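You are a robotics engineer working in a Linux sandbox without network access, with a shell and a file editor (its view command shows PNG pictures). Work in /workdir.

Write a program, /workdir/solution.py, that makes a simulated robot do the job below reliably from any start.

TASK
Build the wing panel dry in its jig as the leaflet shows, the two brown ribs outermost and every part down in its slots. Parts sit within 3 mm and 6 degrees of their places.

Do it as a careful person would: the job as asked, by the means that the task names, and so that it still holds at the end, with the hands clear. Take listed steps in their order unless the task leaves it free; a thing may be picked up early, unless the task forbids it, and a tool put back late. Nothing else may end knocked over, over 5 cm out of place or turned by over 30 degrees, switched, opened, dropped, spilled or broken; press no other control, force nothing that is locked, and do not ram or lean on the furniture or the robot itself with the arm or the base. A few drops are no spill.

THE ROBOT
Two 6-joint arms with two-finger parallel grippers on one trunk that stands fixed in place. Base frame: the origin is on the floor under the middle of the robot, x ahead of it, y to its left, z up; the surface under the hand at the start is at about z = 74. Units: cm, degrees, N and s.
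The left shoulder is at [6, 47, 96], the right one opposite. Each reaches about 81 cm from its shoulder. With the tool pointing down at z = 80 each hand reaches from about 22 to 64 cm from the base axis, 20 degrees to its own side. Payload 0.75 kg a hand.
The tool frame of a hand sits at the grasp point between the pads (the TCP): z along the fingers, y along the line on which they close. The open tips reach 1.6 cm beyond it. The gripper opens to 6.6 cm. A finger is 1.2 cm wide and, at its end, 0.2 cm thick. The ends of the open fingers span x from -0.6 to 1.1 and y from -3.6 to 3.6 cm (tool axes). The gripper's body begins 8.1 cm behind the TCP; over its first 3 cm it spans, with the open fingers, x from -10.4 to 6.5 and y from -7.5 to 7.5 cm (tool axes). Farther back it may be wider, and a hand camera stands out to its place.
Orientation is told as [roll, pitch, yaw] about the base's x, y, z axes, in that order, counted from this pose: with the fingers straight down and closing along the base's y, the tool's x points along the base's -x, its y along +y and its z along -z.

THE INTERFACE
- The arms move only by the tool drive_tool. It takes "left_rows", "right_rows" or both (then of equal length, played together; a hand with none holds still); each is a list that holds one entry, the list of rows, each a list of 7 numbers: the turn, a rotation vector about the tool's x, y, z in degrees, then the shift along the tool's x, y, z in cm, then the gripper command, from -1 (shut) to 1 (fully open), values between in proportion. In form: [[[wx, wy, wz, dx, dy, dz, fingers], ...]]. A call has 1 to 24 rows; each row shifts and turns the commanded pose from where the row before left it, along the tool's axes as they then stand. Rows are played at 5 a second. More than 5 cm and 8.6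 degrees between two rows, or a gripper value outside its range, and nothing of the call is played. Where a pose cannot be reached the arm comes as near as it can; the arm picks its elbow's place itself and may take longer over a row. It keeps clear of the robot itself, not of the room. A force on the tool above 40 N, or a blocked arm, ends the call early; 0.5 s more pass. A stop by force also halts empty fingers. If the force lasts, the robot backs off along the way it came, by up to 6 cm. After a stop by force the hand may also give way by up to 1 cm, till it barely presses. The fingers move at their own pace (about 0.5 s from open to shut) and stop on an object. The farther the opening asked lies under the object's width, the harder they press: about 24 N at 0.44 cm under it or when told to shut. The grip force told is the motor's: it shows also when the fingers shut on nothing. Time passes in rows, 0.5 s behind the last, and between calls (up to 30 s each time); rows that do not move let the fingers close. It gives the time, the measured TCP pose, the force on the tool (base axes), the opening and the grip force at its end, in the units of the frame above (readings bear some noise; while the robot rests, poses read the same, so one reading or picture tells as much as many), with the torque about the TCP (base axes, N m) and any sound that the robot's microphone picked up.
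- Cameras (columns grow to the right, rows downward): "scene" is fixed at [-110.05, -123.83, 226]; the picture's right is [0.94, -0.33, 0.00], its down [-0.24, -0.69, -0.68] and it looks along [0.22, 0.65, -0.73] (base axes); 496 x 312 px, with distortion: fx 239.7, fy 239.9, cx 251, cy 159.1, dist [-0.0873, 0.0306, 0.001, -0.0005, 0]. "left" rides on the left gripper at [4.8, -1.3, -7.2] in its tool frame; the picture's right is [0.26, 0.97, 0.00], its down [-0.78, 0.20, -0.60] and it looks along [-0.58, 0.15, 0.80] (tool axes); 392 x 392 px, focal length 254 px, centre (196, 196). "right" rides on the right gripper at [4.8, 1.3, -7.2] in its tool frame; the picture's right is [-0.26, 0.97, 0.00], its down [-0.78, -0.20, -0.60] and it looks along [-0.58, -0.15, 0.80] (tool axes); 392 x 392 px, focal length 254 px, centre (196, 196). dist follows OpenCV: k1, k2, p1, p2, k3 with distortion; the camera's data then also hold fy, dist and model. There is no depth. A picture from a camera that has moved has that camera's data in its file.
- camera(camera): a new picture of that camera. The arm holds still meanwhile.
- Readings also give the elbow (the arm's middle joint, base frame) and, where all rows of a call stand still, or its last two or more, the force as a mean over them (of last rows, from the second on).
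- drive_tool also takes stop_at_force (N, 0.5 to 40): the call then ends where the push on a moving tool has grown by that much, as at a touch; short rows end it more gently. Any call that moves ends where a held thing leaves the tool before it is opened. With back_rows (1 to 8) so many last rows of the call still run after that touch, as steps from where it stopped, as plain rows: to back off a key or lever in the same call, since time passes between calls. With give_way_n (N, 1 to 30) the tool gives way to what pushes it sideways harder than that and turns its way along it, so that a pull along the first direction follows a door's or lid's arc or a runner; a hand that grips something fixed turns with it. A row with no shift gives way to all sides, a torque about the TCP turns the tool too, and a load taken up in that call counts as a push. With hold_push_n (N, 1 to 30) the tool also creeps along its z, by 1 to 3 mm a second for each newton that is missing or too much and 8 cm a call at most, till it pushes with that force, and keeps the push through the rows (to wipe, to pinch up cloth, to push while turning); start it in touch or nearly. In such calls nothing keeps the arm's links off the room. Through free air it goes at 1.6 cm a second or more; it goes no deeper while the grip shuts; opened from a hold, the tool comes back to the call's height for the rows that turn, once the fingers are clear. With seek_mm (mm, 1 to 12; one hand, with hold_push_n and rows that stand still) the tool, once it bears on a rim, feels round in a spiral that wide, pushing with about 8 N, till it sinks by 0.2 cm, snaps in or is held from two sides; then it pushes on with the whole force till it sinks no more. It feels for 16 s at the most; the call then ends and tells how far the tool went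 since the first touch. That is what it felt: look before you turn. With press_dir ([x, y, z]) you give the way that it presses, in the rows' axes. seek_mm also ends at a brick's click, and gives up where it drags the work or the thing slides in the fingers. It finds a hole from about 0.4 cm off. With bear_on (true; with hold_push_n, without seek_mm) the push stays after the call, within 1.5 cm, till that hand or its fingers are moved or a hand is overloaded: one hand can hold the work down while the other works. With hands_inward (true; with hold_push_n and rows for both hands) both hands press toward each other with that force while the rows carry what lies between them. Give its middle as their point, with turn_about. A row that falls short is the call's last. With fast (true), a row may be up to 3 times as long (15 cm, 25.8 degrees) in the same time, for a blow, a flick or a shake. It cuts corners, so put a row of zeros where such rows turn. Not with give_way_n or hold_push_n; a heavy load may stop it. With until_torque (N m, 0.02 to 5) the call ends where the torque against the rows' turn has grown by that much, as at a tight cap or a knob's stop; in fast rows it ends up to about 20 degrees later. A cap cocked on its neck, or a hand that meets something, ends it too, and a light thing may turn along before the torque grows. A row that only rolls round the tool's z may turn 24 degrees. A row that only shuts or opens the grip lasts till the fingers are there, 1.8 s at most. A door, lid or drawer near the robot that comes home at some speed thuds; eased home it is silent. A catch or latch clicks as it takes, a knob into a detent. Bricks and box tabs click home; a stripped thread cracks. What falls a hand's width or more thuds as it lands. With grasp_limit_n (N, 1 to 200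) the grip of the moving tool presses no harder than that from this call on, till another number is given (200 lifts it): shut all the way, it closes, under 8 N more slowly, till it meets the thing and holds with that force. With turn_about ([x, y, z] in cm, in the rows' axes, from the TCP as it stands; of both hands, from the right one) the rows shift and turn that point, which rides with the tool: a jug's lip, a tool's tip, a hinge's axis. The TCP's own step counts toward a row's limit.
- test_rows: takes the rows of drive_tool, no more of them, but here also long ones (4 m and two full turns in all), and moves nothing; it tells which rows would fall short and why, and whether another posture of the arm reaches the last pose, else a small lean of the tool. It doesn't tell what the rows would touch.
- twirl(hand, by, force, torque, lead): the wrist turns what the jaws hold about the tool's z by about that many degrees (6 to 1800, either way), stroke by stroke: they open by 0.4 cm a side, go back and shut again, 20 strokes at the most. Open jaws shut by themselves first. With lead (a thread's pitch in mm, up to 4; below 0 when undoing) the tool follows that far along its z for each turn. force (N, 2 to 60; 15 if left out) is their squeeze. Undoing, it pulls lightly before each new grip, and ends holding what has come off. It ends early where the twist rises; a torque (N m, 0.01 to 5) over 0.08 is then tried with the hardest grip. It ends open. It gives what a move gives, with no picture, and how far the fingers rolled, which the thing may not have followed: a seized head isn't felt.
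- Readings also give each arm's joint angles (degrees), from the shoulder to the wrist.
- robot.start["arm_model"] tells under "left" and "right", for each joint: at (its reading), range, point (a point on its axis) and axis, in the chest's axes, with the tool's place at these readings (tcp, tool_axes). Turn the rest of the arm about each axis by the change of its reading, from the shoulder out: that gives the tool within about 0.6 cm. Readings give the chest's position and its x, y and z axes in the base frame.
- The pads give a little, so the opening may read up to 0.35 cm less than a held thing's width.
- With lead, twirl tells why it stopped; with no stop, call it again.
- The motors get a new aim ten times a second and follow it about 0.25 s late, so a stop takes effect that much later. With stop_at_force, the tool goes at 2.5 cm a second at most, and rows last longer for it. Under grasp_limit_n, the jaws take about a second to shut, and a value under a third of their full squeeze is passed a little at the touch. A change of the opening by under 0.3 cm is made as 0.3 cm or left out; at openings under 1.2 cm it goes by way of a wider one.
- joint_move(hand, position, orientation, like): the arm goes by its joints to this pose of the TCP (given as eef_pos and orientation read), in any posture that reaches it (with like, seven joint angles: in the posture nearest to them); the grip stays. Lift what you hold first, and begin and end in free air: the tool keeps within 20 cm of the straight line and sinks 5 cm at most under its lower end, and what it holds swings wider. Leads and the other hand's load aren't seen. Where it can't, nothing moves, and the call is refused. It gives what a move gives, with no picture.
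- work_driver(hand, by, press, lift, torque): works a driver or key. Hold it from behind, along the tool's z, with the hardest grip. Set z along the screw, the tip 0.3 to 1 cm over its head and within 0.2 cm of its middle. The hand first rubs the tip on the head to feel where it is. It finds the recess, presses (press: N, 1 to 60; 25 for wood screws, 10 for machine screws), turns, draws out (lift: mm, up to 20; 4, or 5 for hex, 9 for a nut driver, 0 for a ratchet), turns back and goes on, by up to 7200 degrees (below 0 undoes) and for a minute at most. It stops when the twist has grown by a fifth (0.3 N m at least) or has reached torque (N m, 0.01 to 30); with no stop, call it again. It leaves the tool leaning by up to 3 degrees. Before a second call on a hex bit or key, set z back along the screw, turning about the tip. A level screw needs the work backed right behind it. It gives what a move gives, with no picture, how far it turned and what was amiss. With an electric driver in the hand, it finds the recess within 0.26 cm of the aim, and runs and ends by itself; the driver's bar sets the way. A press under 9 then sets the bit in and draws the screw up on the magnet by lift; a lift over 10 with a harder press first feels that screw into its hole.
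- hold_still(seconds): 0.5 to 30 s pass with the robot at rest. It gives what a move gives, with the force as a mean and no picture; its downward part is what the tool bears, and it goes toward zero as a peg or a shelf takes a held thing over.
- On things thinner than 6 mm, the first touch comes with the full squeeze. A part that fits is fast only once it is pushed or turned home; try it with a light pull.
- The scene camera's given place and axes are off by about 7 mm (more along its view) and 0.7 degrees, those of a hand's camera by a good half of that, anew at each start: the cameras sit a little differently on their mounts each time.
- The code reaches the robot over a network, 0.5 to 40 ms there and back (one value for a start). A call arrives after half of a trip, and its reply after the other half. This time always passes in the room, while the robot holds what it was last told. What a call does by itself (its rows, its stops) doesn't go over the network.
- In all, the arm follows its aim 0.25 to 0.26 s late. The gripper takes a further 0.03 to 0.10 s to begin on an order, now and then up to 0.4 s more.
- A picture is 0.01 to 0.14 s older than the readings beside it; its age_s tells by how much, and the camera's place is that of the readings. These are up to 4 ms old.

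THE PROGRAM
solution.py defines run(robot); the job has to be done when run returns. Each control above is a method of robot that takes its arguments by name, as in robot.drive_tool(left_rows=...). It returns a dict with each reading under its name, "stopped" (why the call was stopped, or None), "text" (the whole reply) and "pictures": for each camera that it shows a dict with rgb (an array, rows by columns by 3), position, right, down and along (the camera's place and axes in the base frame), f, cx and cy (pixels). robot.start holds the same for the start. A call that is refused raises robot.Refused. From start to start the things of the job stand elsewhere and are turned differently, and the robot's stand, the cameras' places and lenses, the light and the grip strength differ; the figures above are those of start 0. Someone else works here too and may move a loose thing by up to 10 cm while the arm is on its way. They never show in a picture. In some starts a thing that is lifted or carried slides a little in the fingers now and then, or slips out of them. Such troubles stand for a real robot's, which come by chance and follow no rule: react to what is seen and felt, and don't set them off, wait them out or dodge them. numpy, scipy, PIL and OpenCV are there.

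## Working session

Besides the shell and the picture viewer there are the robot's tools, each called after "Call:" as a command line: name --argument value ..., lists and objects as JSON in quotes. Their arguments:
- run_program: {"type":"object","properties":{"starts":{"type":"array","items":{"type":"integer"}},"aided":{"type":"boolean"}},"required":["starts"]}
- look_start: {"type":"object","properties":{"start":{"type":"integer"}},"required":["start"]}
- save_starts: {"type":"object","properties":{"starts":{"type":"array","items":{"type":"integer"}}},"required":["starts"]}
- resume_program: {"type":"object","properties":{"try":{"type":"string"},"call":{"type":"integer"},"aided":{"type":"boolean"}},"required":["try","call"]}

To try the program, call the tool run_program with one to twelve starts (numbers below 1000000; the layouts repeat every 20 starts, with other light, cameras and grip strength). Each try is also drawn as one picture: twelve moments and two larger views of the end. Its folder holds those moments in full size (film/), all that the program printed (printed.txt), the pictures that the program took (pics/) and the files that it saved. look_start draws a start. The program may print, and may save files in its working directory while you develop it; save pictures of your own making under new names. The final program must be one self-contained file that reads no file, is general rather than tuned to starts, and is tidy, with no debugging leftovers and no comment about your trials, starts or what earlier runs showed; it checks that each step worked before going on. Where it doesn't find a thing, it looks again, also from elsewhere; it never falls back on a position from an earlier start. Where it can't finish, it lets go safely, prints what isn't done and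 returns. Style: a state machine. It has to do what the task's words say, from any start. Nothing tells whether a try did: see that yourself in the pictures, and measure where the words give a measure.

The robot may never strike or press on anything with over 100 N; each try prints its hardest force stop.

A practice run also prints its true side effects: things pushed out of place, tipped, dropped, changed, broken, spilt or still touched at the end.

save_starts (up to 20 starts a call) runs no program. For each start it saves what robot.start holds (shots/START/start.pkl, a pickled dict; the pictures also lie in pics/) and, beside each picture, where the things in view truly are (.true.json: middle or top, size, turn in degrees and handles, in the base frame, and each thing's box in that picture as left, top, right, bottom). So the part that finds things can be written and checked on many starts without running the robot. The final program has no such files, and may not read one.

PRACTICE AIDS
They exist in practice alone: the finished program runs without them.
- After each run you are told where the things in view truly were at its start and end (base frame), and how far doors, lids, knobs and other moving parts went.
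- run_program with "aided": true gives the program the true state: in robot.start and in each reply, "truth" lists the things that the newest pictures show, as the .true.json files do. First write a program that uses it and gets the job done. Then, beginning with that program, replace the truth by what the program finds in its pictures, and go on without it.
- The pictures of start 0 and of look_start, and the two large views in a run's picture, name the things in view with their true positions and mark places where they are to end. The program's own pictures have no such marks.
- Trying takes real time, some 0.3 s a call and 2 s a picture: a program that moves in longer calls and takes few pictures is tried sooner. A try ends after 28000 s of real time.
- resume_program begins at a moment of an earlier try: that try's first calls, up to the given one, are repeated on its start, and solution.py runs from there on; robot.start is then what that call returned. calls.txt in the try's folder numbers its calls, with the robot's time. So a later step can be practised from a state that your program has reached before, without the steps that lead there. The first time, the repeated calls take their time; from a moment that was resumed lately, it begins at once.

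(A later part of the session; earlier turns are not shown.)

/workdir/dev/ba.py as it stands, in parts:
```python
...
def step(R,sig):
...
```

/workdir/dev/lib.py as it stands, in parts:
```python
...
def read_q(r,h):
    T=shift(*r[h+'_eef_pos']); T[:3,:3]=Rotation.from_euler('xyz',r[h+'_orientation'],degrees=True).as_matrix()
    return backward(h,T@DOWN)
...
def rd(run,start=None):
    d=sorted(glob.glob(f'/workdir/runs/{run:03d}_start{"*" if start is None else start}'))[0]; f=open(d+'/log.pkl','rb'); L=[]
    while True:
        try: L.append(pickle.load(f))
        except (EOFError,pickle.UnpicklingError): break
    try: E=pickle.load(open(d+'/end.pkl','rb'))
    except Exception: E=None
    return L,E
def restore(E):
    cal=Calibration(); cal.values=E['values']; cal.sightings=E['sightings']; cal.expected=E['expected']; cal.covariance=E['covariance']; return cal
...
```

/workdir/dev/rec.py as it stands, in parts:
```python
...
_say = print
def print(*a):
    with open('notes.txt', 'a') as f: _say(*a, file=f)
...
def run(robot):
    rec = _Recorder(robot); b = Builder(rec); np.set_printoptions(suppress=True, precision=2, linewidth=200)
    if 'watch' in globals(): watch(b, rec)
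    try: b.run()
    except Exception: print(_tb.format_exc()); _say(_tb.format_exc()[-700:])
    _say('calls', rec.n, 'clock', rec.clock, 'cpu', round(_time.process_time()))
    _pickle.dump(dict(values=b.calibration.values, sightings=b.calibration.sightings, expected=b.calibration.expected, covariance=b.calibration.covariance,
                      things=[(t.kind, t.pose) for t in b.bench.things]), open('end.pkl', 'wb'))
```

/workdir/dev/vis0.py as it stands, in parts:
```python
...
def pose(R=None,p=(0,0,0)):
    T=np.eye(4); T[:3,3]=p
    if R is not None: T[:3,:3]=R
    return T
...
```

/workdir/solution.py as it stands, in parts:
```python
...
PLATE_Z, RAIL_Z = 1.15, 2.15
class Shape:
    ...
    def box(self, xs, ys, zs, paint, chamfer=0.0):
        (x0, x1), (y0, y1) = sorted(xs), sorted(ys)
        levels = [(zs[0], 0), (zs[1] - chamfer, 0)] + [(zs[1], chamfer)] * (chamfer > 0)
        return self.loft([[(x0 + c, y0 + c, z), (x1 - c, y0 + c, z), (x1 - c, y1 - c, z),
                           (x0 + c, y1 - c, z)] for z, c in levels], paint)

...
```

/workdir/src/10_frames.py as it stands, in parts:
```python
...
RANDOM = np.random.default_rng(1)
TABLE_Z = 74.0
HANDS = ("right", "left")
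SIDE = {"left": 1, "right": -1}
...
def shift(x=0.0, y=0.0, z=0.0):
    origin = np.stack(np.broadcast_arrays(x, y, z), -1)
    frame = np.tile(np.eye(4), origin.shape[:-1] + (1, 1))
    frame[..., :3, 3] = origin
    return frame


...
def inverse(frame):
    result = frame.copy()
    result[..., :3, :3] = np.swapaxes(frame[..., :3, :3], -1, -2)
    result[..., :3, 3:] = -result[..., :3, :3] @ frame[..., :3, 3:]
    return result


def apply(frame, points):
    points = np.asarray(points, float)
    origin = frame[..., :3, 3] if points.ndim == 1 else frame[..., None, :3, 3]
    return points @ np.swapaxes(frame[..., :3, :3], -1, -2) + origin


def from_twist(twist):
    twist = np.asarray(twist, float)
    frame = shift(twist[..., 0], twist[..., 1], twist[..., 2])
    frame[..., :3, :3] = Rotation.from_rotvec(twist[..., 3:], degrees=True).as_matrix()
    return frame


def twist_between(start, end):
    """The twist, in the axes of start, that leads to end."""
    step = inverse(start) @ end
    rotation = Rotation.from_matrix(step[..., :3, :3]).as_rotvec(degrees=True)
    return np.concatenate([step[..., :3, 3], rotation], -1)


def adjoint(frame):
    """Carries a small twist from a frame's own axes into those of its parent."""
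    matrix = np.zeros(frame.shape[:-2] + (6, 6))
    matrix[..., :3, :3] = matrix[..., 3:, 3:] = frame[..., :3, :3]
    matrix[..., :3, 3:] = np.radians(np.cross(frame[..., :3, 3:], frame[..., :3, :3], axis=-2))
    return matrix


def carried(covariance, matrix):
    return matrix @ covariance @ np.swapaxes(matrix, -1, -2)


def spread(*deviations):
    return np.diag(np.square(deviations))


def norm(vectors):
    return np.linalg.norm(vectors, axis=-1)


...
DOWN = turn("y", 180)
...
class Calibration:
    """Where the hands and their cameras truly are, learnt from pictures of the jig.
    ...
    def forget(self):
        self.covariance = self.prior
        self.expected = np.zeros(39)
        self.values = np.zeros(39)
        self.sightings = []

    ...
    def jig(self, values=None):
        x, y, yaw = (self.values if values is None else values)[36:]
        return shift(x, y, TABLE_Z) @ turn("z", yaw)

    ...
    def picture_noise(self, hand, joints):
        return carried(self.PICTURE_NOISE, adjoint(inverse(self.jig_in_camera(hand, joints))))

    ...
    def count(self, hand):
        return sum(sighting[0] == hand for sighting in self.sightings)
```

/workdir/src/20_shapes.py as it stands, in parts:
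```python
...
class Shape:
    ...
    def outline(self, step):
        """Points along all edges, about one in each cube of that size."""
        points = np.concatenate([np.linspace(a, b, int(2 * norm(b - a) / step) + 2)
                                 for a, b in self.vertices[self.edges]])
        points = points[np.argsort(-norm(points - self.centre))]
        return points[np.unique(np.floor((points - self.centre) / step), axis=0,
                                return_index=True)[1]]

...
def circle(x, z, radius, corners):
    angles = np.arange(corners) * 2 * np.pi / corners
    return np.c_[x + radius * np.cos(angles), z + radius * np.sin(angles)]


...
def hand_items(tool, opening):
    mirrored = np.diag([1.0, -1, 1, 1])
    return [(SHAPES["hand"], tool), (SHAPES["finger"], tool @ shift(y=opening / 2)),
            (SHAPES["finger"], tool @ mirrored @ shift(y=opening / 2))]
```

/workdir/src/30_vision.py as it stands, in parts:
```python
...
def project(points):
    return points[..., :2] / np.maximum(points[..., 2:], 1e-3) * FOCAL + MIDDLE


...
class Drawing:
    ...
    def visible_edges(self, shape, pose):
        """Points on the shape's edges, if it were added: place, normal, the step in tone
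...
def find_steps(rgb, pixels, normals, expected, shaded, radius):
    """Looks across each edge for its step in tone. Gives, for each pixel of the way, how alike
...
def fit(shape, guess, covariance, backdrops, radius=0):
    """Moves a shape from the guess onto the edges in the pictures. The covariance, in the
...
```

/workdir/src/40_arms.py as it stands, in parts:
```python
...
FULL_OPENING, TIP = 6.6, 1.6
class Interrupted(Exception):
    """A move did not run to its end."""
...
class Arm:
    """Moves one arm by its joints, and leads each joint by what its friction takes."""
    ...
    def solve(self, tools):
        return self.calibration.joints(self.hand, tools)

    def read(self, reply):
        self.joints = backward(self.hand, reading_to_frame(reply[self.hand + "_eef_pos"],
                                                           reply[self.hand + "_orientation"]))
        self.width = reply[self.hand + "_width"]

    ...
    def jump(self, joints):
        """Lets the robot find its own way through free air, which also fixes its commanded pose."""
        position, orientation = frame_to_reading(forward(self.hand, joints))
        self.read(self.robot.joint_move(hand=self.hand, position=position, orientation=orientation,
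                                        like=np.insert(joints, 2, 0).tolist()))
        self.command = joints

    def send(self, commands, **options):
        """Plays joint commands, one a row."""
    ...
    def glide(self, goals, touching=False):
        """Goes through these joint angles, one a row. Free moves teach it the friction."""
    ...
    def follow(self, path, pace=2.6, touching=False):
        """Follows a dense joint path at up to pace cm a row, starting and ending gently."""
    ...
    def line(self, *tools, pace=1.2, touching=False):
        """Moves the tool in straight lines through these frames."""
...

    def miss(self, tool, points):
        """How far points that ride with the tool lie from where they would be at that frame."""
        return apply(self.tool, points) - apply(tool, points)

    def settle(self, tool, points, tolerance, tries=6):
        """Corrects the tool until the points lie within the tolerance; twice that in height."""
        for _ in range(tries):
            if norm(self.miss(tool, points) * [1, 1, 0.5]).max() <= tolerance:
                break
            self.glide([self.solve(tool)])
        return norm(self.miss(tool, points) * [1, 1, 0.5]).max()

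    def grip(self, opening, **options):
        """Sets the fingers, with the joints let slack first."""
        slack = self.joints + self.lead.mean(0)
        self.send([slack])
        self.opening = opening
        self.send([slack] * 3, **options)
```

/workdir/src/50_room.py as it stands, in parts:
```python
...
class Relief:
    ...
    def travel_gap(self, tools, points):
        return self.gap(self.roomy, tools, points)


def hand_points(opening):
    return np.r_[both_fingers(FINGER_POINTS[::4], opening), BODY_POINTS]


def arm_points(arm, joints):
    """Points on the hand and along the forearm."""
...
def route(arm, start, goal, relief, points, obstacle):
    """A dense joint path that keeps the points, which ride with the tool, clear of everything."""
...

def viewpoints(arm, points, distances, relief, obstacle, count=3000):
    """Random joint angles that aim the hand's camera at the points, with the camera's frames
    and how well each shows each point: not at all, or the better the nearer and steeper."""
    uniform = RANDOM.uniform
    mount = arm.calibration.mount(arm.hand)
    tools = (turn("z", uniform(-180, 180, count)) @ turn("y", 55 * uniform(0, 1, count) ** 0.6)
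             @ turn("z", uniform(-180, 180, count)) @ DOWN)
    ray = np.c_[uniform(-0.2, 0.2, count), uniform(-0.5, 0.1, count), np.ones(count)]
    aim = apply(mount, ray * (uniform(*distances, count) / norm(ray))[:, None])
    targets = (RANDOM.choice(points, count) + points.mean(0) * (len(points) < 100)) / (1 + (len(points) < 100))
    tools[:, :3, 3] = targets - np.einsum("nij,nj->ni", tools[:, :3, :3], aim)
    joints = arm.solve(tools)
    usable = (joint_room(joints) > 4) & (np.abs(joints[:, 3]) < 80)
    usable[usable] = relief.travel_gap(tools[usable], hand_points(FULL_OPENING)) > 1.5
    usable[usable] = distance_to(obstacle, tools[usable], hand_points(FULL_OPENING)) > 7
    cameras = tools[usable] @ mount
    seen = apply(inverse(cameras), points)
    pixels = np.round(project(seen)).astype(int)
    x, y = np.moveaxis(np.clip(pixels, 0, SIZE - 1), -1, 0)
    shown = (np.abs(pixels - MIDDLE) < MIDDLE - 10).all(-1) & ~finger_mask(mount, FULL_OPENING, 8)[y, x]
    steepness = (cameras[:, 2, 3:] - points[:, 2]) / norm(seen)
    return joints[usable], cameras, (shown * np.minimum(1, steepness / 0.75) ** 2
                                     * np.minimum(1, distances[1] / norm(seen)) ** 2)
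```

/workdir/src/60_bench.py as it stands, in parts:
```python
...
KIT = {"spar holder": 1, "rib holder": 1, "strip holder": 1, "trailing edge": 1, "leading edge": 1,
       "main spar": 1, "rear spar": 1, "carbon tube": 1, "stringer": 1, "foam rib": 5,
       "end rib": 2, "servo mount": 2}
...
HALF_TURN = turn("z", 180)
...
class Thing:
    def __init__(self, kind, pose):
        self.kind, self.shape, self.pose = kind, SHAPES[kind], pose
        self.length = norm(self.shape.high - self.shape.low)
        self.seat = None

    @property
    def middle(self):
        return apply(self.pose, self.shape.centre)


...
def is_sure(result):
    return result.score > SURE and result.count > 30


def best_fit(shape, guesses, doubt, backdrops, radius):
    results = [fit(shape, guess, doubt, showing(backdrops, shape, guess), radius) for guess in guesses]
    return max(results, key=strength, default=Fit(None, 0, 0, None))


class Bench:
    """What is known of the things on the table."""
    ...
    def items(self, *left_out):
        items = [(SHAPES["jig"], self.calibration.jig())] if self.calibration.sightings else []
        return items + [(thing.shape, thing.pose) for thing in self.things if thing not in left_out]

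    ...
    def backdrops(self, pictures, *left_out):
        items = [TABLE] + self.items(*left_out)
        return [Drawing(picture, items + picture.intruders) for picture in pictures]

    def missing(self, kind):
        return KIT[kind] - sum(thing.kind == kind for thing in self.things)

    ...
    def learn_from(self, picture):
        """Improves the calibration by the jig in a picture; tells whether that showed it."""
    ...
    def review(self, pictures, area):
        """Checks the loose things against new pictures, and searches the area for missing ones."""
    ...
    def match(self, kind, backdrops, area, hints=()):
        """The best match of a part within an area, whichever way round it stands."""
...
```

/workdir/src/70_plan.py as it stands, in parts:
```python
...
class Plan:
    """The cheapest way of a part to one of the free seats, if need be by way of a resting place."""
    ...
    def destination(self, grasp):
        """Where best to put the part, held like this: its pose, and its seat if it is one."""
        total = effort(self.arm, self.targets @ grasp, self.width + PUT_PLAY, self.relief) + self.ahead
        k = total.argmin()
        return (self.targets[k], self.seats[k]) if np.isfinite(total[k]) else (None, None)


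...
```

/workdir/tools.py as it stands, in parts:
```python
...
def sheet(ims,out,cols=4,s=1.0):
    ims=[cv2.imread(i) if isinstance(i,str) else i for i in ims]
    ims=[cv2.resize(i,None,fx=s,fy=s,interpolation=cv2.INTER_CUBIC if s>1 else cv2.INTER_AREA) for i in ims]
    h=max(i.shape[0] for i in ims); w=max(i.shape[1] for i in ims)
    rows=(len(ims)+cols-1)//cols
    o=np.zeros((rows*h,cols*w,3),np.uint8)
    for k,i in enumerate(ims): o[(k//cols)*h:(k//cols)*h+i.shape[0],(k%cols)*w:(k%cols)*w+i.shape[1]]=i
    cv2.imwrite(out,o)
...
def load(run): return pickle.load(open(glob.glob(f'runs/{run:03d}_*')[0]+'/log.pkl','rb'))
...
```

```bash
cd /workdir && python3 - <<'E'
p='src/50_room.py'; s=open(p).read()
s=s.replace('''def viewpoints(arm, points, distances, relief, obstacle, count=3000):''','''def viewpoints(arm, points, distances, relief, obstacle, count=4000):''')
s=s.replace('''    targets = (RANDOM.choice(points, count) + points.mean(0) * (len(points) < 100)) / (1 + (len(points) < 100))
''','''    share = uniform(0, 1, (count, 1)) ** 0.5
    targets = share * RANDOM.choice(points, count) + (1 - share) * points.mean(0)
''')
s=s.replace('''    steepness = (cameras''','''    rays = (cameras[:, None, :3, 3] - points) / norm(seen)[..., None]
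    sight = points[:, None] + rays[:, :, None] * np.arange(2.5, 20, 3)[:, None]
    shown &= cKDTree(obstacle).query(sight, distance_upper_bound=2)[0].min(-1) > 1.9
    steepness = (cameras''')
open(p,'w').write(s)
p='src/40_arms.py'; s=open(p).read()
a=s.index('    def miss(')
s=s[:a]+'''    def miss(self, tool, points):
        """How far points that ride with the tool lie from where they would be at that frame."""
        return apply(self.tool, points) - apply(tool, points)

    def settle(self, tool, points, tolerance, tries=4):
        """Corrects the tool until the points lie within the tolerance; twice that in height."""
        for _ in range(tries):
            if norm(self.miss(tool, points) * [1, 1, 0.5]).max() <= tolerance:
                break
            self.glide([self.solve(tool)])

    def grip(self, opening):
        """Sets the fingers, with the joints let slack."""
        slack = self.joints + self.lead.mean(0)
        self.send([slack])
        self.opening = opening
        self.send([slack] * 2)
'''
open(p,'w').write(s)
E
cat > src/90_builder.py <<'E'


# ---------------------------------------------------------------- the state machine

FINGERTIP = shift(0.36, 0, TIP)


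def grid(xs, ys, z, step):
    x, y = np.meshgrid(np.arange(xs[0], xs[1] + 0.1, step), np.arange(ys[0], ys[1] + 0.1, step))
    return np.c_[x.ravel(), y.ravel(), np.full(x.size, z)]


def seat_error(thing, seat_pose):
    """How far, at the most, a part's corners lie from where they belong, along the jig's axes."""
    ways = [np.eye(4), HALF_TURN][:1 + (thing.kind in REVERSIBLE)]
    corners = thing.shape.vertices
    if thing.kind == "carbon tube":
        corners = corners * [0, 1, 0] + thing.shape.centre
    errors = [apply(inverse(seat_pose) @ thing.pose, corners) - apply(way, corners) for way in ways]
    return min(errors, key=lambda error: np.abs(error).max())


class Builder:
    """Each state is a method that returns the next state."""

    def __init__(self, robot):
        self.calibration = Calibration()
        self.bench = Bench(self.calibration)
        self.arms = {hand: Arm(robot, hand, self.calibration) for hand in HANDS}
        self.step = self.plan = self.grasp = self.target = self.seat = self.lost_at = None
        self.troubles = self.insertions = 0

    def run(self):
        state = self.start
        while state:
            try:
                state = state()
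            except Interrupted:
                state = self.recover

    # Helpers

    def other(self, arm):
        return self.arms["left" if arm.hand == "right" else "right"]

    def holds(self, arm):
        return self.grasp is not None and arm is self.plan.arm

    def load_points(self, arm, step=1.5):
        """Points on the part in the hand, in the tool's axes."""
        if not self.holds(arm):
            return np.zeros((0, 3))
        return apply(inverse(self.grasp), self.plan.thing.shape.outline(step))

    def obstacle(self, arm):
        other = self.other(arm)
        return np.r_[arm_points(other, other.joints), apply(other.tool, self.load_points(other))]

    def relief(self):
        return self.bench.relief(*[self.plan.thing] if self.grasp is not None else [])

    def resting_joints(self, arm):
        return arm.solve(shift(34, 56 * SIDE[arm.hand], 102) @ DOWN)

    def moving_points(self, arm):
        return np.r_[hand_points(arm.opening), self.load_points(arm)]

    def travel(self, arm, joints):
        path = route(arm, arm.joints, joints, self.relief(), self.moving_points(arm), self.obstacle(arm))
        if path is None:
            raise Interrupted("no free way")
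        arm.follow(path)

    def park(self, arm):
        if np.abs(arm.joints - self.resting_joints(arm)).max() > 10:
            self.travel(arm, self.resting_joints(arm))

    def above(self, arm, tool):
        """The frame over a place of work from which the hand is free to travel."""
        gap = self.relief().travel_gap(tool, self.moving_points(arm))
        return shift(z=np.clip(0.7 - gap, 2.5, 6)) @ tool

    def picture(self, arm):
        picture, other = arm.picture(), self.other(arm)
        picture.intruders = hand_items(other.tool, other.width)
        return picture

    def look(self, arm, points, distances, worth=lambda joints, shown: shown.mean(1)):
        """Takes a picture from where it is worth most, and tells how well it shows each point."""
        relief, obstacle = self.relief(), self.obstacle(arm)
        arm.opening = FULL_OPENING
        joints, shown = viewpoints(arm, points, distances, relief, obstacle)
        if len(joints):
            values = worth(joints, shown) * (1 - np.abs(joints - arm.joints).max(1) / 1500)
            for k in np.argsort(-values)[:8]:
                path = route(arm, arm.joints, joints[k], relief, hand_points(FULL_OPENING), obstacle)
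                if path is not None:
                    arm.follow(path)
                    return self.picture(arm), shown[k]
        raise Interrupted("no place to look from")

    def look_at(self, arm, thing, distances=(18, 30)):
        """A picture of the whole of a thing, with both its ends."""
        points = apply(thing.pose, thing.shape.outline(2.5))
        ends = norm(points - thing.middle) > 0.4 * thing.length
        return self.look(arm, points, distances,
                         lambda joints, shown: shown.mean(1) + shown[:, ends].min(1))[0]

    def witness(self):
        """A picture of the part at work from the other hand, if that can get to see it."""
        try:
            return [self.look_at(self.other(self.plan.arm), self.plan.thing, (16, 42))]
        except Interrupted:
            return []

    def is_gripped(self):
        return self.plan.width - 0.45 < self.plan.arm.width < self.plan.width + 0.3

    # States

    def start(self):
        for arm in self.arms.values():
            arm.jump(self.resting_joints(arm))
        return self.find_jig

    def find_jig(self):
        self.calibration.forget()
        points = grid((42, 64), (-38, 22), TABLE_Z, 5)
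        unseen = np.ones(len(points))
        for _ in range(5):
            picture, shown = self.look(self.arms["right"], points, (35, 50), lambda _, s: s @ unseen)
            if self.bench.find_jig(picture):
                return self.calibrate
            unseen *= 1 - 0.7 * shown
        return None

    def calibrate(self):
        spots = grid((-10, 10), (-18, 18), RAIL_Z, 4)
        ends = np.abs(spots[:, 1]) > 11
        for hand, arm in self.arms.items():
            def worth(joints, shown):
                news = (np.linalg.slogdet(self.calibration.doubt(hand, joints))[1]
                        - np.linalg.slogdet(self.calibration.picture_noise(hand, joints))[1])
                return news * np.minimum(1, shown[:, ends].mean(1) / 0.35) ** 2

            for _ in range(12):
                if self.calibration.count(hand) < 7:
                    points = apply(self.calibration.jig(), spots)
                    self.bench.learn_from(self.look(arm, points, (18, 32), worth)[0])
            self.park(arm)
        return self.survey

    def survey(self):
        area = self.bench.area()
        if self.lost_at is not None:
            area = np.clip(self.lost_at[:2] + [[-13], [13]], *area)
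        points = grid(*area.T, TABLE_Z + 1, 4)
        if self.lost_at is None:
            local = apply(inverse(self.calibration.jig()), points)
            points = points[(local[:, 0] < -11) | (np.abs(local[:, 1]) > 20)]
        need, pictures = np.full(len(points), 1.6), []
        for hand, arm in self.arms.items():
            mine = points[:, 1] * SIDE[hand] > -1
            self.park(self.other(arm))
            for _ in range(5):
                if need[mine].sum() < 0.08 * len(points):
                    break
                picture, shown = self.look(arm, points[mine], (22, 36),
                                           lambda _, shown: np.minimum(shown, need[mine]).sum(1))
                need[mine] = np.maximum(need[mine] - shown, 0)
                pictures.append(picture)
        self.bench.review(pictures, area)
        self.lost_at = None
        return self.choose

    def choose(self):
        for self.step in STEPS:
            free = [seat for seat in self.step.seats
                    if all(thing.seat is not seat for thing in self.bench.things)]
            if free:
                break
        else:
            return self.finish
        loose = [thing for thing in self.bench.things
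                 if thing.kind == self.step.kind and thing.seat is None]
        plans = [Plan(thing, free, list(self.arms.values()), self.bench) for thing in loose]
        self.plan = min(plans, key=lambda plan: plan.cost, default=None)
        if self.plan is None or not np.isfinite(self.plan.cost):
            return self.trouble(self.survey)
        return self.approach if self.plan.thing.examined else self.examine

    def examine(self):
        arm, thing = self.plan.arm, self.plan.thing
        self.park(self.other(arm))
        pictures = [self.look_at(arm, thing), self.look_at(arm, thing)]
        result = self.bench.match(thing.kind, self.bench.backdrops(pictures, thing),
                                  thing.middle[:2] + [[-11], [11]], [thing.pose])
        if not is_sure(result):
            return self.lose(thing.middle)
        thing.pose, thing.examined = result.pose, True
        return self.choose

    def approach(self):
        arm, thing = self.plan.arm, self.plan.thing
        self.park(self.other(arm))
        arm.opening = FULL_OPENING
        self.travel(arm, arm.solve(self.above(arm, thing.pose @ self.plan.grasp)))
        doubt = carried(spread(0.25, 0.25, 0.2, 1.0, 1.0, 1.0), adjoint(self.plan.grasp @ FINGERTIP))
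        result = best_fit(thing.shape, [thing.pose], doubt,
                          self.bench.backdrops([self.picture(arm)], thing), 18)
        if not is_sure(result):
            return self.lose(thing.middle)
        thing.pose = result.pose
        return self.pick

    def pick(self):
        plan, arm, thing = self.plan, self.plan.arm, self.plan.thing
        tool, tips = thing.pose @ plan.grasp, apply(FINGERTIP, [[0, -2, 0], [0, 2, 0]])
        arm.grip(plan.width + PICK_PLAY)
        top = thing.shape.high[2] - (plan.grasp @ FINGERTIP)[2, 3]
        arm.line(shift(z=top + 0.4) @ tool)
        arm.settle(shift(z=top + 0.4) @ tool, tips, 0.12)
        if thing.kind == "trailing edge":
            arm.line(shift(z=-0.15) @ tool, touching=True)
        else:
            arm.line(tool)
            arm.settle(tool, tips, 0.08, 2)
        arm.grip(0)
        if not self.is_gripped():
            raise Interrupted("the fingers missed the part")
        self.grasp = plan.grasp @ from_twist(twist_between(tool, arm.tool) * [1, 0, 1, 0, 1, 0])
        arm.line(self.above(arm, arm.tool), touching=True)
        self.insertions = 0
        return self.carry

    def carry(self):
        arm = self.plan.arm
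        self.target, self.seat = self.plan.destination(self.grasp)
        if self.target is None:
            return None
        self.park(self.other(arm))
        self.travel(arm, arm.solve(self.above(arm, self.target @ self.grasp)))
        return self.aim

    def aim(self):
        arm, thing = self.plan.arm, self.plan.thing
        if not self.is_gripped():
            raise Interrupted("the part has left the fingers")
        thing.pose = arm.tool @ inverse(self.grasp)
        pictures = [self.picture(arm)] + (self.witness() if self.seat is not None else [])
        doubt = carried(spread(0.3, 0.06, 0.3, 2.5, 3, 0.8), adjoint(self.grasp @ FINGERTIP))
        result = fit(thing.shape, thing.pose, doubt, self.bench.backdrops(pictures, thing), 25)
        if not is_sure(result):
            return None
        self.grasp = inverse(result.pose) @ arm.tool
        target, seat = self.plan.destination(self.grasp)
        if target is None or norm(target[:3, 3] - self.target[:3, 3]) > 1:
            return self.carry
        self.target = target
        return self.insert

    def insert(self):
        arm, tool = self.plan.arm, self.target @ self.grasp
        points, tailward = self.load_points(arm, 3.0), self.calibration.jig()[:3, 0]
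        way_in = [(0, 0.6)] if self.seat is None else self.step.way_in
        for k, (aside, height) in enumerate([*way_in, (0, -0.05)]):
            goal = shift(*aside * tailward + [0, 0, height]) @ tool
            arm.line(goal, pace=0.6 if k else 1.2, touching=k > 0)
            if k == 0:
                arm.settle(goal, points, 0.06)
            elif arm.miss(goal, FINGERTIP[:3, 3])[2] > 0.3:
                self.insertions += 1
                if self.insertions < 3:
                    arm.line(self.above(arm, tool), touching=True)
                    return self.aim
                break
        return self.release

    def release(self):
        arm, thing = self.plan.arm, self.plan.thing
        arm.grip(max(self.plan.width + 0.6, 1.3))
        thing.pose, self.grasp = arm.tool @ inverse(self.grasp), None
        arm.line(self.above(arm, arm.tool))
        return self.inspect

    def inspect(self):
        arm, thing = self.plan.arm, self.plan.thing
        arm.grip(FULL_OPENING)
        pictures = [self.picture(arm)]
        if self.seat is not None:
            pictures.append(self.picture(self.other(arm)))
        guesses = [thing.pose, self.target]
        result = best_fit(thing.shape, guesses, spread(0.2, 0.2, 0.4, 2, 3, 1),
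                          self.bench.backdrops(pictures, thing), 14)
        if not is_sure(result):
            return self.lose(thing.middle)
        thing.pose = result.pose
        if self.seat is not None:
            if np.abs(seat_error(thing, self.calibration.jig() @ self.seat)).max() > 0.25:
                return self.trouble(self.choose)
            thing.seat = self.seat
        return self.choose

    def lose(self, place):
        self.bench.things.remove(self.plan.thing)
        self.lost_at, self.grasp = place, None
        return self.trouble(self.survey)

    def trouble(self, state):
        self.troubles += 1
        return state if self.troubles < 4 else self.finish

    def recover(self):
        return None

    def finish(self):
        for arm in self.arms.values():
            self.park(arm)
        return None


def run(robot):
    Builder(robot).run()
E
python3 - <<'E'
p='/workdir/src/50_room.py'; s=open(p).read()
s=s.replace('''    """Random joint angles that aim the hand's camera at the points, with the camera's frames
    and how well each shows each point: not at all, or the better the nearer and steeper."""''','''    """Random joint angles that aim the hand's camera at the points, and how well each shows
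    each point: not at all, or the better the nearer and steeper."""''')
s=s.replace('''    return joints[usable], cameras, (shown * np.minimum(1, steepness / 0.75) ** 2
                                     * np.minimum(1, distances[1] / norm(seen)) ** 2)''','''    return joints[usable], (shown * np.minimum(1, steepness / 0.75) ** 2
                            * np.minimum(1, np.mean(distances) / norm(seen)) ** 2)''')
open(p,'w').write(s)
p='/workdir/src/60_bench.py'; s=open(p).read()
s=s.replace("        self.seat = None\n","        self.seat, self.examined = None, self.length < 20\n")
open(p,'w').write(s)
E
cat > dev/watch.py <<'E'


def watch(b, rec):
    g = globals(); snaps = []
    def wrap(cls, name, after):
        plain = getattr(cls, name)
        def w(s, *a, **k):
            r = plain(s, *a, **k); after(s, r, *a, **k); return r
        w.__name__ = name; setattr(cls, name, w)
    def state(name):
        plain = getattr(Builder, name)
        def w(s, *a):
            p = s.plan
            print(f'[{rec.n}] {name}' + (f' {p.thing.kind} {p.arm.hand} cost {p.cost:.1f} lean {np.degrees(np.arccos(-p.grasp[2,2])):.0f} at {(p.grasp@FINGERTIP)[:3,3]}' if name in ('approach',) else ''))
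            snaps.append(dict(n=rec.n, state=name, values=s.calibration.values.copy(), things=[(t.kind, t.pose.copy(), None if t.seat is None else t.seat.copy(), t.examined) for t in s.bench.things],
                              index=s.bench.things.index(p.thing) if p and p.thing in s.bench.things else None, hand=p and p.arm.hand, grasp=s.grasp, target=s.target, seat=s.seat,
                              arms={h: (a.lead.copy(), a.command.copy(), a.opening) for h, a in s.arms.items()}))
            _pickle.dump(snaps, open('snaps.pkl', 'wb'))
            before = s.grasp
            try: r = plain(s, *a)
            except Interrupted as e: print('   INTERRUPTED', e); raise
            p = s.plan
            if name == 'pick': print('   width', round(p.arm.width, 2), 'grasp', twist_between(p.grasp @ FINGERTIP, s.grasp @ FINGERTIP))
            if name == 'aim' and s.grasp is not None: print('   in hand', twist_between(before @ FINGERTIP, s.grasp @ FINGERTIP), 'width', round(p.arm.width, 2))
            if name == 'inspect':
                print('   off target', twist_between(s.target, p.thing.pose), 'SEAT' if s.seat is not None else 'rest', s.target[:3, 3], 'OK' if p.thing.seat is not None else '')
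            if name == 'survey': print('   missing', {k: s.bench.missing(k) for k in KIT if s.bench.missing(k)})
            return r
        w.__name__ = name; setattr(Builder, name, w)
    for name in ('find_jig calibrate survey examine approach pick carry aim insert release inspect recover finish press check give_up').split():
        if hasattr(Builder, name): state(name)
    fit0 = g['fit']
    def fit2(shape, guess, *a, **k):
        r = fit0(shape, guess, *a, **k)
        if snaps and snaps[-1]['state'] in ('approach', 'aim', 'inspect'): print('   fit', round(float(r.score), 2), r.count, twist_between(guess, r.pose))
        return r
    g['fit'] = fit2
    def moved(s, r, goals, touching=False):
        if snaps and snaps[-1]['state'] in ('pick', 'insert'):
            goal = s.calibration.tool(s.hand, goals[-1]); t = twist_between(goal @ FINGERTIP, s.tool @ FINGERTIP)
            print(f'     {rec.n} z {(goal@FINGERTIP)[2,3]:.2f} miss', goal[:3, :3] @ t[:3], goal[:3, :3] @ t[3:])
    wrap(Arm, 'glide', moved)
E
python3 - <<'E'
p='/workdir/dev/rec.py'; s=open(p).read()
s=s.replace("    _say('calls', rec.n,","    _say('seated', sum(t.seat is not None for t in b.bench.things), 'troubles', b.troubles, 'calls', rec.n,").replace("things=[(t.kind, t.pose) for t in b.bench.things])","things=[(t.kind, t.pose) for t in b.bench.things], bare=b.bench.bare.astype(np.float16))")
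open(p,'w').write(s)
E
./mk dev
```

```text
1867 solution.py
```

Call:
run_program --starts '[2]' --aided true

```text
start 2: the program ran to its end; ended at 494 s after 223 calls; force stops 0; side effects: none; picture: runs/012_start2/film.png
truly, at the start (base frame, cm): main spar middle [34.7, 4.9, 76.0], turned -87.0 degrees; rear spar middle [30.7, 4.7, 75.5], turned -87.0 degrees; end rib middle [50.0, 32.7, 76.1], turned -87.0 degrees; foam core rib middle [49.6, 39.7, 76.1], turned -87.0 degrees; foam core rib middle [49.8, 36.2, 76.1], turned -87.0 degrees; foam core rib middle [50.2, 29.2, 76.1], turned -87.0 degrees; foam core rib middle [50.4, 25.7, 76.1], turned -87.0 degrees; foam core rib middle [50.8, 18.7, 76.1], turned -87.0 degrees; end rib middle [50.6, 22.2, 76.1], turned -87.0 degrees; servo mount middle [33.8, 32.5, 75.5], turned -20.0 degrees; servo mount middle [36.3, 42.0, 75.5], turned -17.0 degrees; carbon tube middle [48.4, -27.3, 75.9], turned 2.0 degrees; spruce stringer middle [48.6, -31.2, 75.8], turned 2.0 degrees; leading edge strip middle [48.7, -36.0, 76.5], turned 2.0 degrees; trailing edge strip middle [56.1, -49.3, 74.6], turned -1.0 degrees; spar holder middle [32.7, 4.8, 74.8], turned -87.0 degrees
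truly, at the end (base frame, cm): main spar middle [47.2, -3.5, 77.6], turned -90.0 degrees; rear spar middle [54.7, -3.5, 77.1], turned -90.0 degrees; foam core rib middle [50.4, 25.7, 76.1], turned -87.0 degrees; foam core rib middle [50.8, 18.8, 76.1], turned -87.0 degrees; end rib middle [50.2, 11.5, 77.7], turned -90.0 degrees; carbon tube middle [48.4, -27.3, 75.9], turned 2.0 degrees; spruce stringer middle [48.6, -31.2, 75.8], turned 2.0 degrees; leading edge strip middle [48.7, -36.0, 76.5], turned 2.0 degrees; trailing edge strip middle [56.1, -49.3, 74.6], turned -1.0 degrees; blue mailer left inner wall middle [41.7, -63.1, 74.1], turned to 0.0 degrees (shut 90.0, open 0.0); blue mailer left wall top middle [41.7, -66.5, 74.1], turned to 0.0 degrees (shut 90.0, open 0.0); blue mailer left front ear middle [33.0, -71.0, 74.1], turned to -0.0 degrees (shut 90.0, open 0.0); blue mailer left outer wall middle [41.7, -70.0, 74.1], turned to -0.0 degrees (shut 90.0, open 0.0); blue mailer left back ear middle [50.4, -71.0, 74.1], turned to 0.0 degrees (shut 90.0, open 0.0); airspeed sensor box middle [58.7, -61.0, 74.9], turned 0.0 degrees; strip holder middle [48.7, -35.4, 75.0], turned -88.0 degrees
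truly, parts that move: blue mailer left inner wall turns from 90 (shut) to 0 (open) degrees: 0 at the start, 0 to 0 on the way, 0 at the end; blue mailer left outer wall turns from 90 (shut) to 0 (open) degrees: -0 at the start, -0 to -0 on the way, -0 at the end; blue mailer left back ear turns from 90 (shut) to 0 (open) degrees: 0 at the start, 0 to 0 on the way, 0 at the end; blue mailer left front ear turns from 90 (shut) to 0 (open) degrees: -0 at the start, -0 to -0 on the way, -0 at the end; blue mailer left lid wing turns from 90 (shut) to 0 (open) degrees: 0 at the start, 0 to 0 on the way, 0 at the end; blue mailer front wall turns from 90 (shut) to 0 (open) degrees: 0 at the start, 0 to 0 on the way, 0 at the end; blue mailer left wall top turns from 90 (shut) to 0 (open) degrees: 0 at the start, 0 to 0 on the way, 0 at the end
seated 2 troubles 4 calls 223 clock 494.4 cpu 84
```

```bash
cd /workdir && cat runs/012_start2/notes.txt | cut -c1-130 | head -150
```

```text
[2] find_jig
[4] calibrate
[43] survey
   missing {}
[66] examine
[75] approach main spar right cost 0.4 lean 12 at [-0.   -1.3   1.38]
   fit 0.64 359 [-0.07 -0.05 -0.1  -0.05 -0.16 -0.05]
[77] pick
     80 z 77.86 miss [-0.05 -0.37 -0.7 ] [-0.65  0.81 -0.08]
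     81 z 77.86 miss [ 0.19 -0.17 -0.32] [-0.16 -0.17 -0.1 ]
     82 z 77.86 miss [-0.22 -0.1  -0.14] [-0.15  0.6  -0.12]
     83 z 77.86 miss [-0.05 -0.01 -0.11] [-0.06 -0.07  0.21]
     84 z 75.95 miss [-0.26 -0.13 -0.19] [-0.44  0.57  0.81]
     85 z 75.95 miss [-0.01 -0.03 -0.16] [-0.13  0.05 -0.  ]
     86 z 75.95 miss [-0.05 -0.02 -0.02] [-0.13  0.14 -0.08]
     89 z 79.65 miss [-0.05  0.11  0.08] [-0.05  0.2  -0.37]
   width 0.38 grasp [-0.03 -0.   -0.02  0.   -0.23 -0.  ]
[89] carry
[90] aim
   fit 0.38 468 [ 0.02 -0.01 -0.06 -0.5   0.11  0.29]
   in hand [ 0.01 -0.03 -0.04 -0.16  0.5   0.26] width 0.38
[94] insert
     95 z 79.39 miss [-0.01  0.09 -0.  ] [-0.19  0.06  0.13]
     96 z 79.39 miss [-0.1  -0.05 -0.33] [-0.17  0.26 -0.  ]
     97 z 79.39 miss [ 0.    0.02 -0.11] [-0.08  0.06  0.04]
     98 z 79.39 miss [ 0.   -0.04 -0.31] [-0.08 -0.03  0.03]
     99 z 79.39 miss [-0.02 -0.03 -0.1 ] [-0.18  0.07  0.14]
     100 z 78.49 miss [-0.02 -0.04  0.17] [-0.08 -0.02  0.05]
     101 z 77.54 miss [-0.04 -0.07  0.21] [ 0.14 -0.19  0.45]
[101] release
[104] inspect
   fit 0.47 550 [ 0.05  0.17 -0.15 -0.35 -0.19 -0.36]
   fit 0.47 555 [-0.01  0.07 -0.   -0.31 -0.31  0.01]
   off target [-0.01  0.07 -0.   -0.31 -0.29  0.01] SEAT [47.18 -4.28 76.15] OK
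[108] examine
[114] approach rear spar right cost 1.1 lean 12 at [0.   6.3  0.63]
   fit 0.59 295 [-0.08  0.03  0.05 -0.24 -0.77 -0.22]
[116] pick
     119 z 76.73 miss [-0.01  0.08  0.24] [ 0.25 -0.   -0.36]
     120 z 76.73 miss [0.26 0.31 0.35] [ 0.34 -0.47  0.22]
     121 z 76.73 miss [-0.04  0.11  0.03] [ 0.15  0.2  -0.21]
     122 z 76.73 miss [-0.16 -0.05 -0.07] [-0.14  0.4  -0.06]
     123 z 76.73 miss [-0.02  0.02  0.05] [ 0.05  0.01 -0.06]
     124 z 75.16 miss [-0.11 -0.01  0.19] [-0.02  0.16  0.22]
     125 z 75.16 miss [ 0.03 -0.03  0.06] [-0.02 -0.15 -0.15]
     128 z 78.90 miss [-0.11 -0.12 -0.09] [-0.27  0.38 -0.12]
   width 0.38 grasp [-0.1  -0.   -0.08 -0.   -0.22 -0.  ]
[128] carry
[129] aim
   fit 0.37 369 [-0.04 -0.1   0.21  0.08 -0.36 -0.1 ]
   in hand [-0.14 -0.03  0.19 -0.33  0.08 -0.17] width 0.38
[132] insert
     133 z 78.42 miss [-0.14  0.02 -0.21] [0.01 0.17 0.29]
     134 z 78.42 miss [-0.12 -0.02 -0.2 ] [-0.2   0.18  0.38]
     135 z 78.42 miss [ 0.07 -0.03 -0.21] [ 0.09 -0.22  0.11]
     136 z 78.42 miss [-0.1  -0.07 -0.05] [-0.19  0.36 -0.08]
     137 z 78.42 miss [-0.06 -0.04 -0.03] [-0.2   0.16 -0.03]
     138 z 77.52 miss [-0.02 -0.04 -0.13] [ 0.11 -0.12  0.16]
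     139 z 76.57 miss [0.02 0.06 0.21] [0.22 0.07 0.02]
[139] release
[142] inspect
   fit 0.41 548 [ 0.02  0.04 -0.21  0.37 -0.77  0.24]
   fit 0.42 551 [ 0.02 -0.04 -0.07  0.16 -0.52  0.17]
   off target [ 0.02 -0.04 -0.07  0.16 -0.52  0.17] SEAT [54.68 -4.41 76.15] OK
[146] approach end rib left cost 0.3 lean 12 at [1.35 0.   1.08]
   fit 0.36 281 [ 0.16  0.03  0.23 -0.3  -0.15 -0.05]
[151] pick
     154 z 78.17 miss [-0.01 -0.19 -0.11] [ 0.08 -0.1   0.09]
     155 z 78.17 miss [-0.   -0.12 -0.12] [ 0.08 -0.04 -0.51]
     156 z 78.17 miss [-0.09  0.11 -0.19] [0.18 0.3  0.4 ]
     157 z 78.17 miss [ 0.08  0.1  -0.18] [ 0.08 -0.2   0.3 ]
     158 z 78.17 miss [-0.02 -0.04 -0.19] [-0.11  0.16 -0.15]
     159 z 75.82 miss [-0.05  0.02 -0.1 ] [-0.05  0.24 -0.04]
     162 z 79.20 miss [-0.19  0.11 -0.31] [ 0.32  0.12 -0.48]
   width 0.49 grasp [-0.13 -0.    0.08  0.   -0.34 -0.  ]
[162] carry
[163] aim
   fit 0.38 248 [-0.07 -0.24 -0.29 -5.22  0.06  0.61]
   in hand [ 0.13 -0.11 -0.29  4.99  0.06  1.65] width 0.49
[167] insert
     168 z 80.59 miss [ 0.03  0.21 -0.02] [-0.13 -0.17  0.15]
     169 z 80.59 miss [-0.01  0.09 -0.07] [ 0.08  0.01 -0.04]
     170 z 80.59 miss [-0.04 -0.02 -0.03] [ 0.29  0.2  -0.13]
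     171 z 79.14 miss [ 0.08  0.02 -0.14] [-0.12 -0.09 -0.19]
     172 z 78.14 miss [-0.   -0.13  0.01] [-0.22 -0.17 -0.05]
     173 z 77.39 miss [ 0.12 -0.1   0.16] [-0.21 -0.19 -0.13]
[173] release
[176] inspect
   fit 0.51 236 [-0.29  0.28 -0.5  -0.08  1.12  0.  ]
   fit 0.51 234 [-0.02  0.05 -0.36 -0.13  0.75 -0.23]
   off target [-0.02  0.05 -0.36 -0.13  0.75 -0.23] SEAT [50.44 10.66 76.15] 
[180] approach end rib left cost 0.4 lean 12 at [1.35 0.   1.08]
   fit 0.24 274 [ 0.05 -0.05  0.26 -0.35 -0.28 -0.14]
[184] survey
   missing {}
[199] approach end rib left cost 0.4 lean 12 at [1.35 0.   1.08]
   fit 0.23 258 [ 0.07 -0.09 -0.17 -0.37 -0.16  0.27]
[203] survey
   missing {}
[219] approach end rib left cost 0.4 lean 12 at [1.35 0.   1.08]
   fit 0.24 245 [ 0.03  0.03 -0.19  0.38  0.41 -0.19]
[221] finish
```

```bash
cd /workdir && cat >> dev/lib.py <<'E'

def moment(run,start,state,n):
    """bench, pictures and the thing at the state that began at call n; poses as after that state"""
    L,E=rd(run,start); d=glob.glob(f'/workdir/runs/{run:03d}_start{start}')[0]; S=pickle.load(open(d+'/snaps.pkl','rb'))
    j=[i for i,s in enumerate(S) if s['n']==n and s['state']==state][0]; s=S[j]; nx=S[min(j+1,len(S)-1)]
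    cal=restore(E); cal.values=s['values']; b=Bench(cal); b.things=[Thing(t[0],t[1]) for t in s['things']]
    P=[p for p in pictures(L,cal) if n<p.n<=(nx['n'] if nx is not s else 10**6)]
    for p in P:
        last=[r for nm,k,r in L[:p.n] if nm!='camera' and not isinstance(r,str)][-1]; o='left' if p.hand=='right' else 'right'
        p.intruders=hand_items(cal.tool(o,read_q(last,o)),last[o+'_width']); p.last=last
    th=b.things[s['index']] if s['index'] is not None else None
    if th and s['grasp'] is not None and P: th.pose=cal.tool(s['hand'],read_q(P[0].last,s['hand']))@inverse(nx['grasp'] if nx['grasp'] is not None else s['grasp'])
    elif th and len(nx['things'])==len(s['things']): th.pose=nx['things'][s['index']][1]
    return b,P,th,s
def dots(back,sh,T,s=2,gamma=0.6,box=None):
    P,n,*c=back.visible_edges(sh,T); px=project(P)
    im=cv2.resize((255*(back.picture.rgb[:,:,::-1]/255)**gamma).astype(np.uint8),None,fx=s,fy=s,interpolation=cv2.INTER_CUBIC)
    if len(P):
        lk,off,best=find_steps(back.picture.rgb,px,n,*c,3); w=(best*np.exp(-0.5*(off/0.8)**2)).max(1)
        for u,v in zip((px+0.5)*s-0.5,w): cv2.circle(im,tuple(np.round(u*16).astype(int)),14,(0,int(255*min(1,2*v)),int(255*min(1,2-2*v))),-1,cv2.LINE_AA,4)
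    return im if box is None else im[box[1]*s:box[3]*s,box[0]*s:box[2]*s]
E
cat > dev/m.py <<'E'
from lib import *
run,start=int(sys.argv[1]),int(sys.argv[2]); out=[]
for a in sys.argv[3:]:
    st,n=a.split(':'); b,P,th,s=moment(run,start,st,int(n))
    out+=[dots(B,th.shape,th.pose) for B in b.backdrops(P,th)]
sheet(out,'/workdir/tmp/a.png',3 if len(out)!=4 else 2,0.75 if len(out)>4 else 0.8)
E
python3 dev/m.py 12 2 approach:146 aim:163 inspect:176 approach:180
```

```text
(no output)
```

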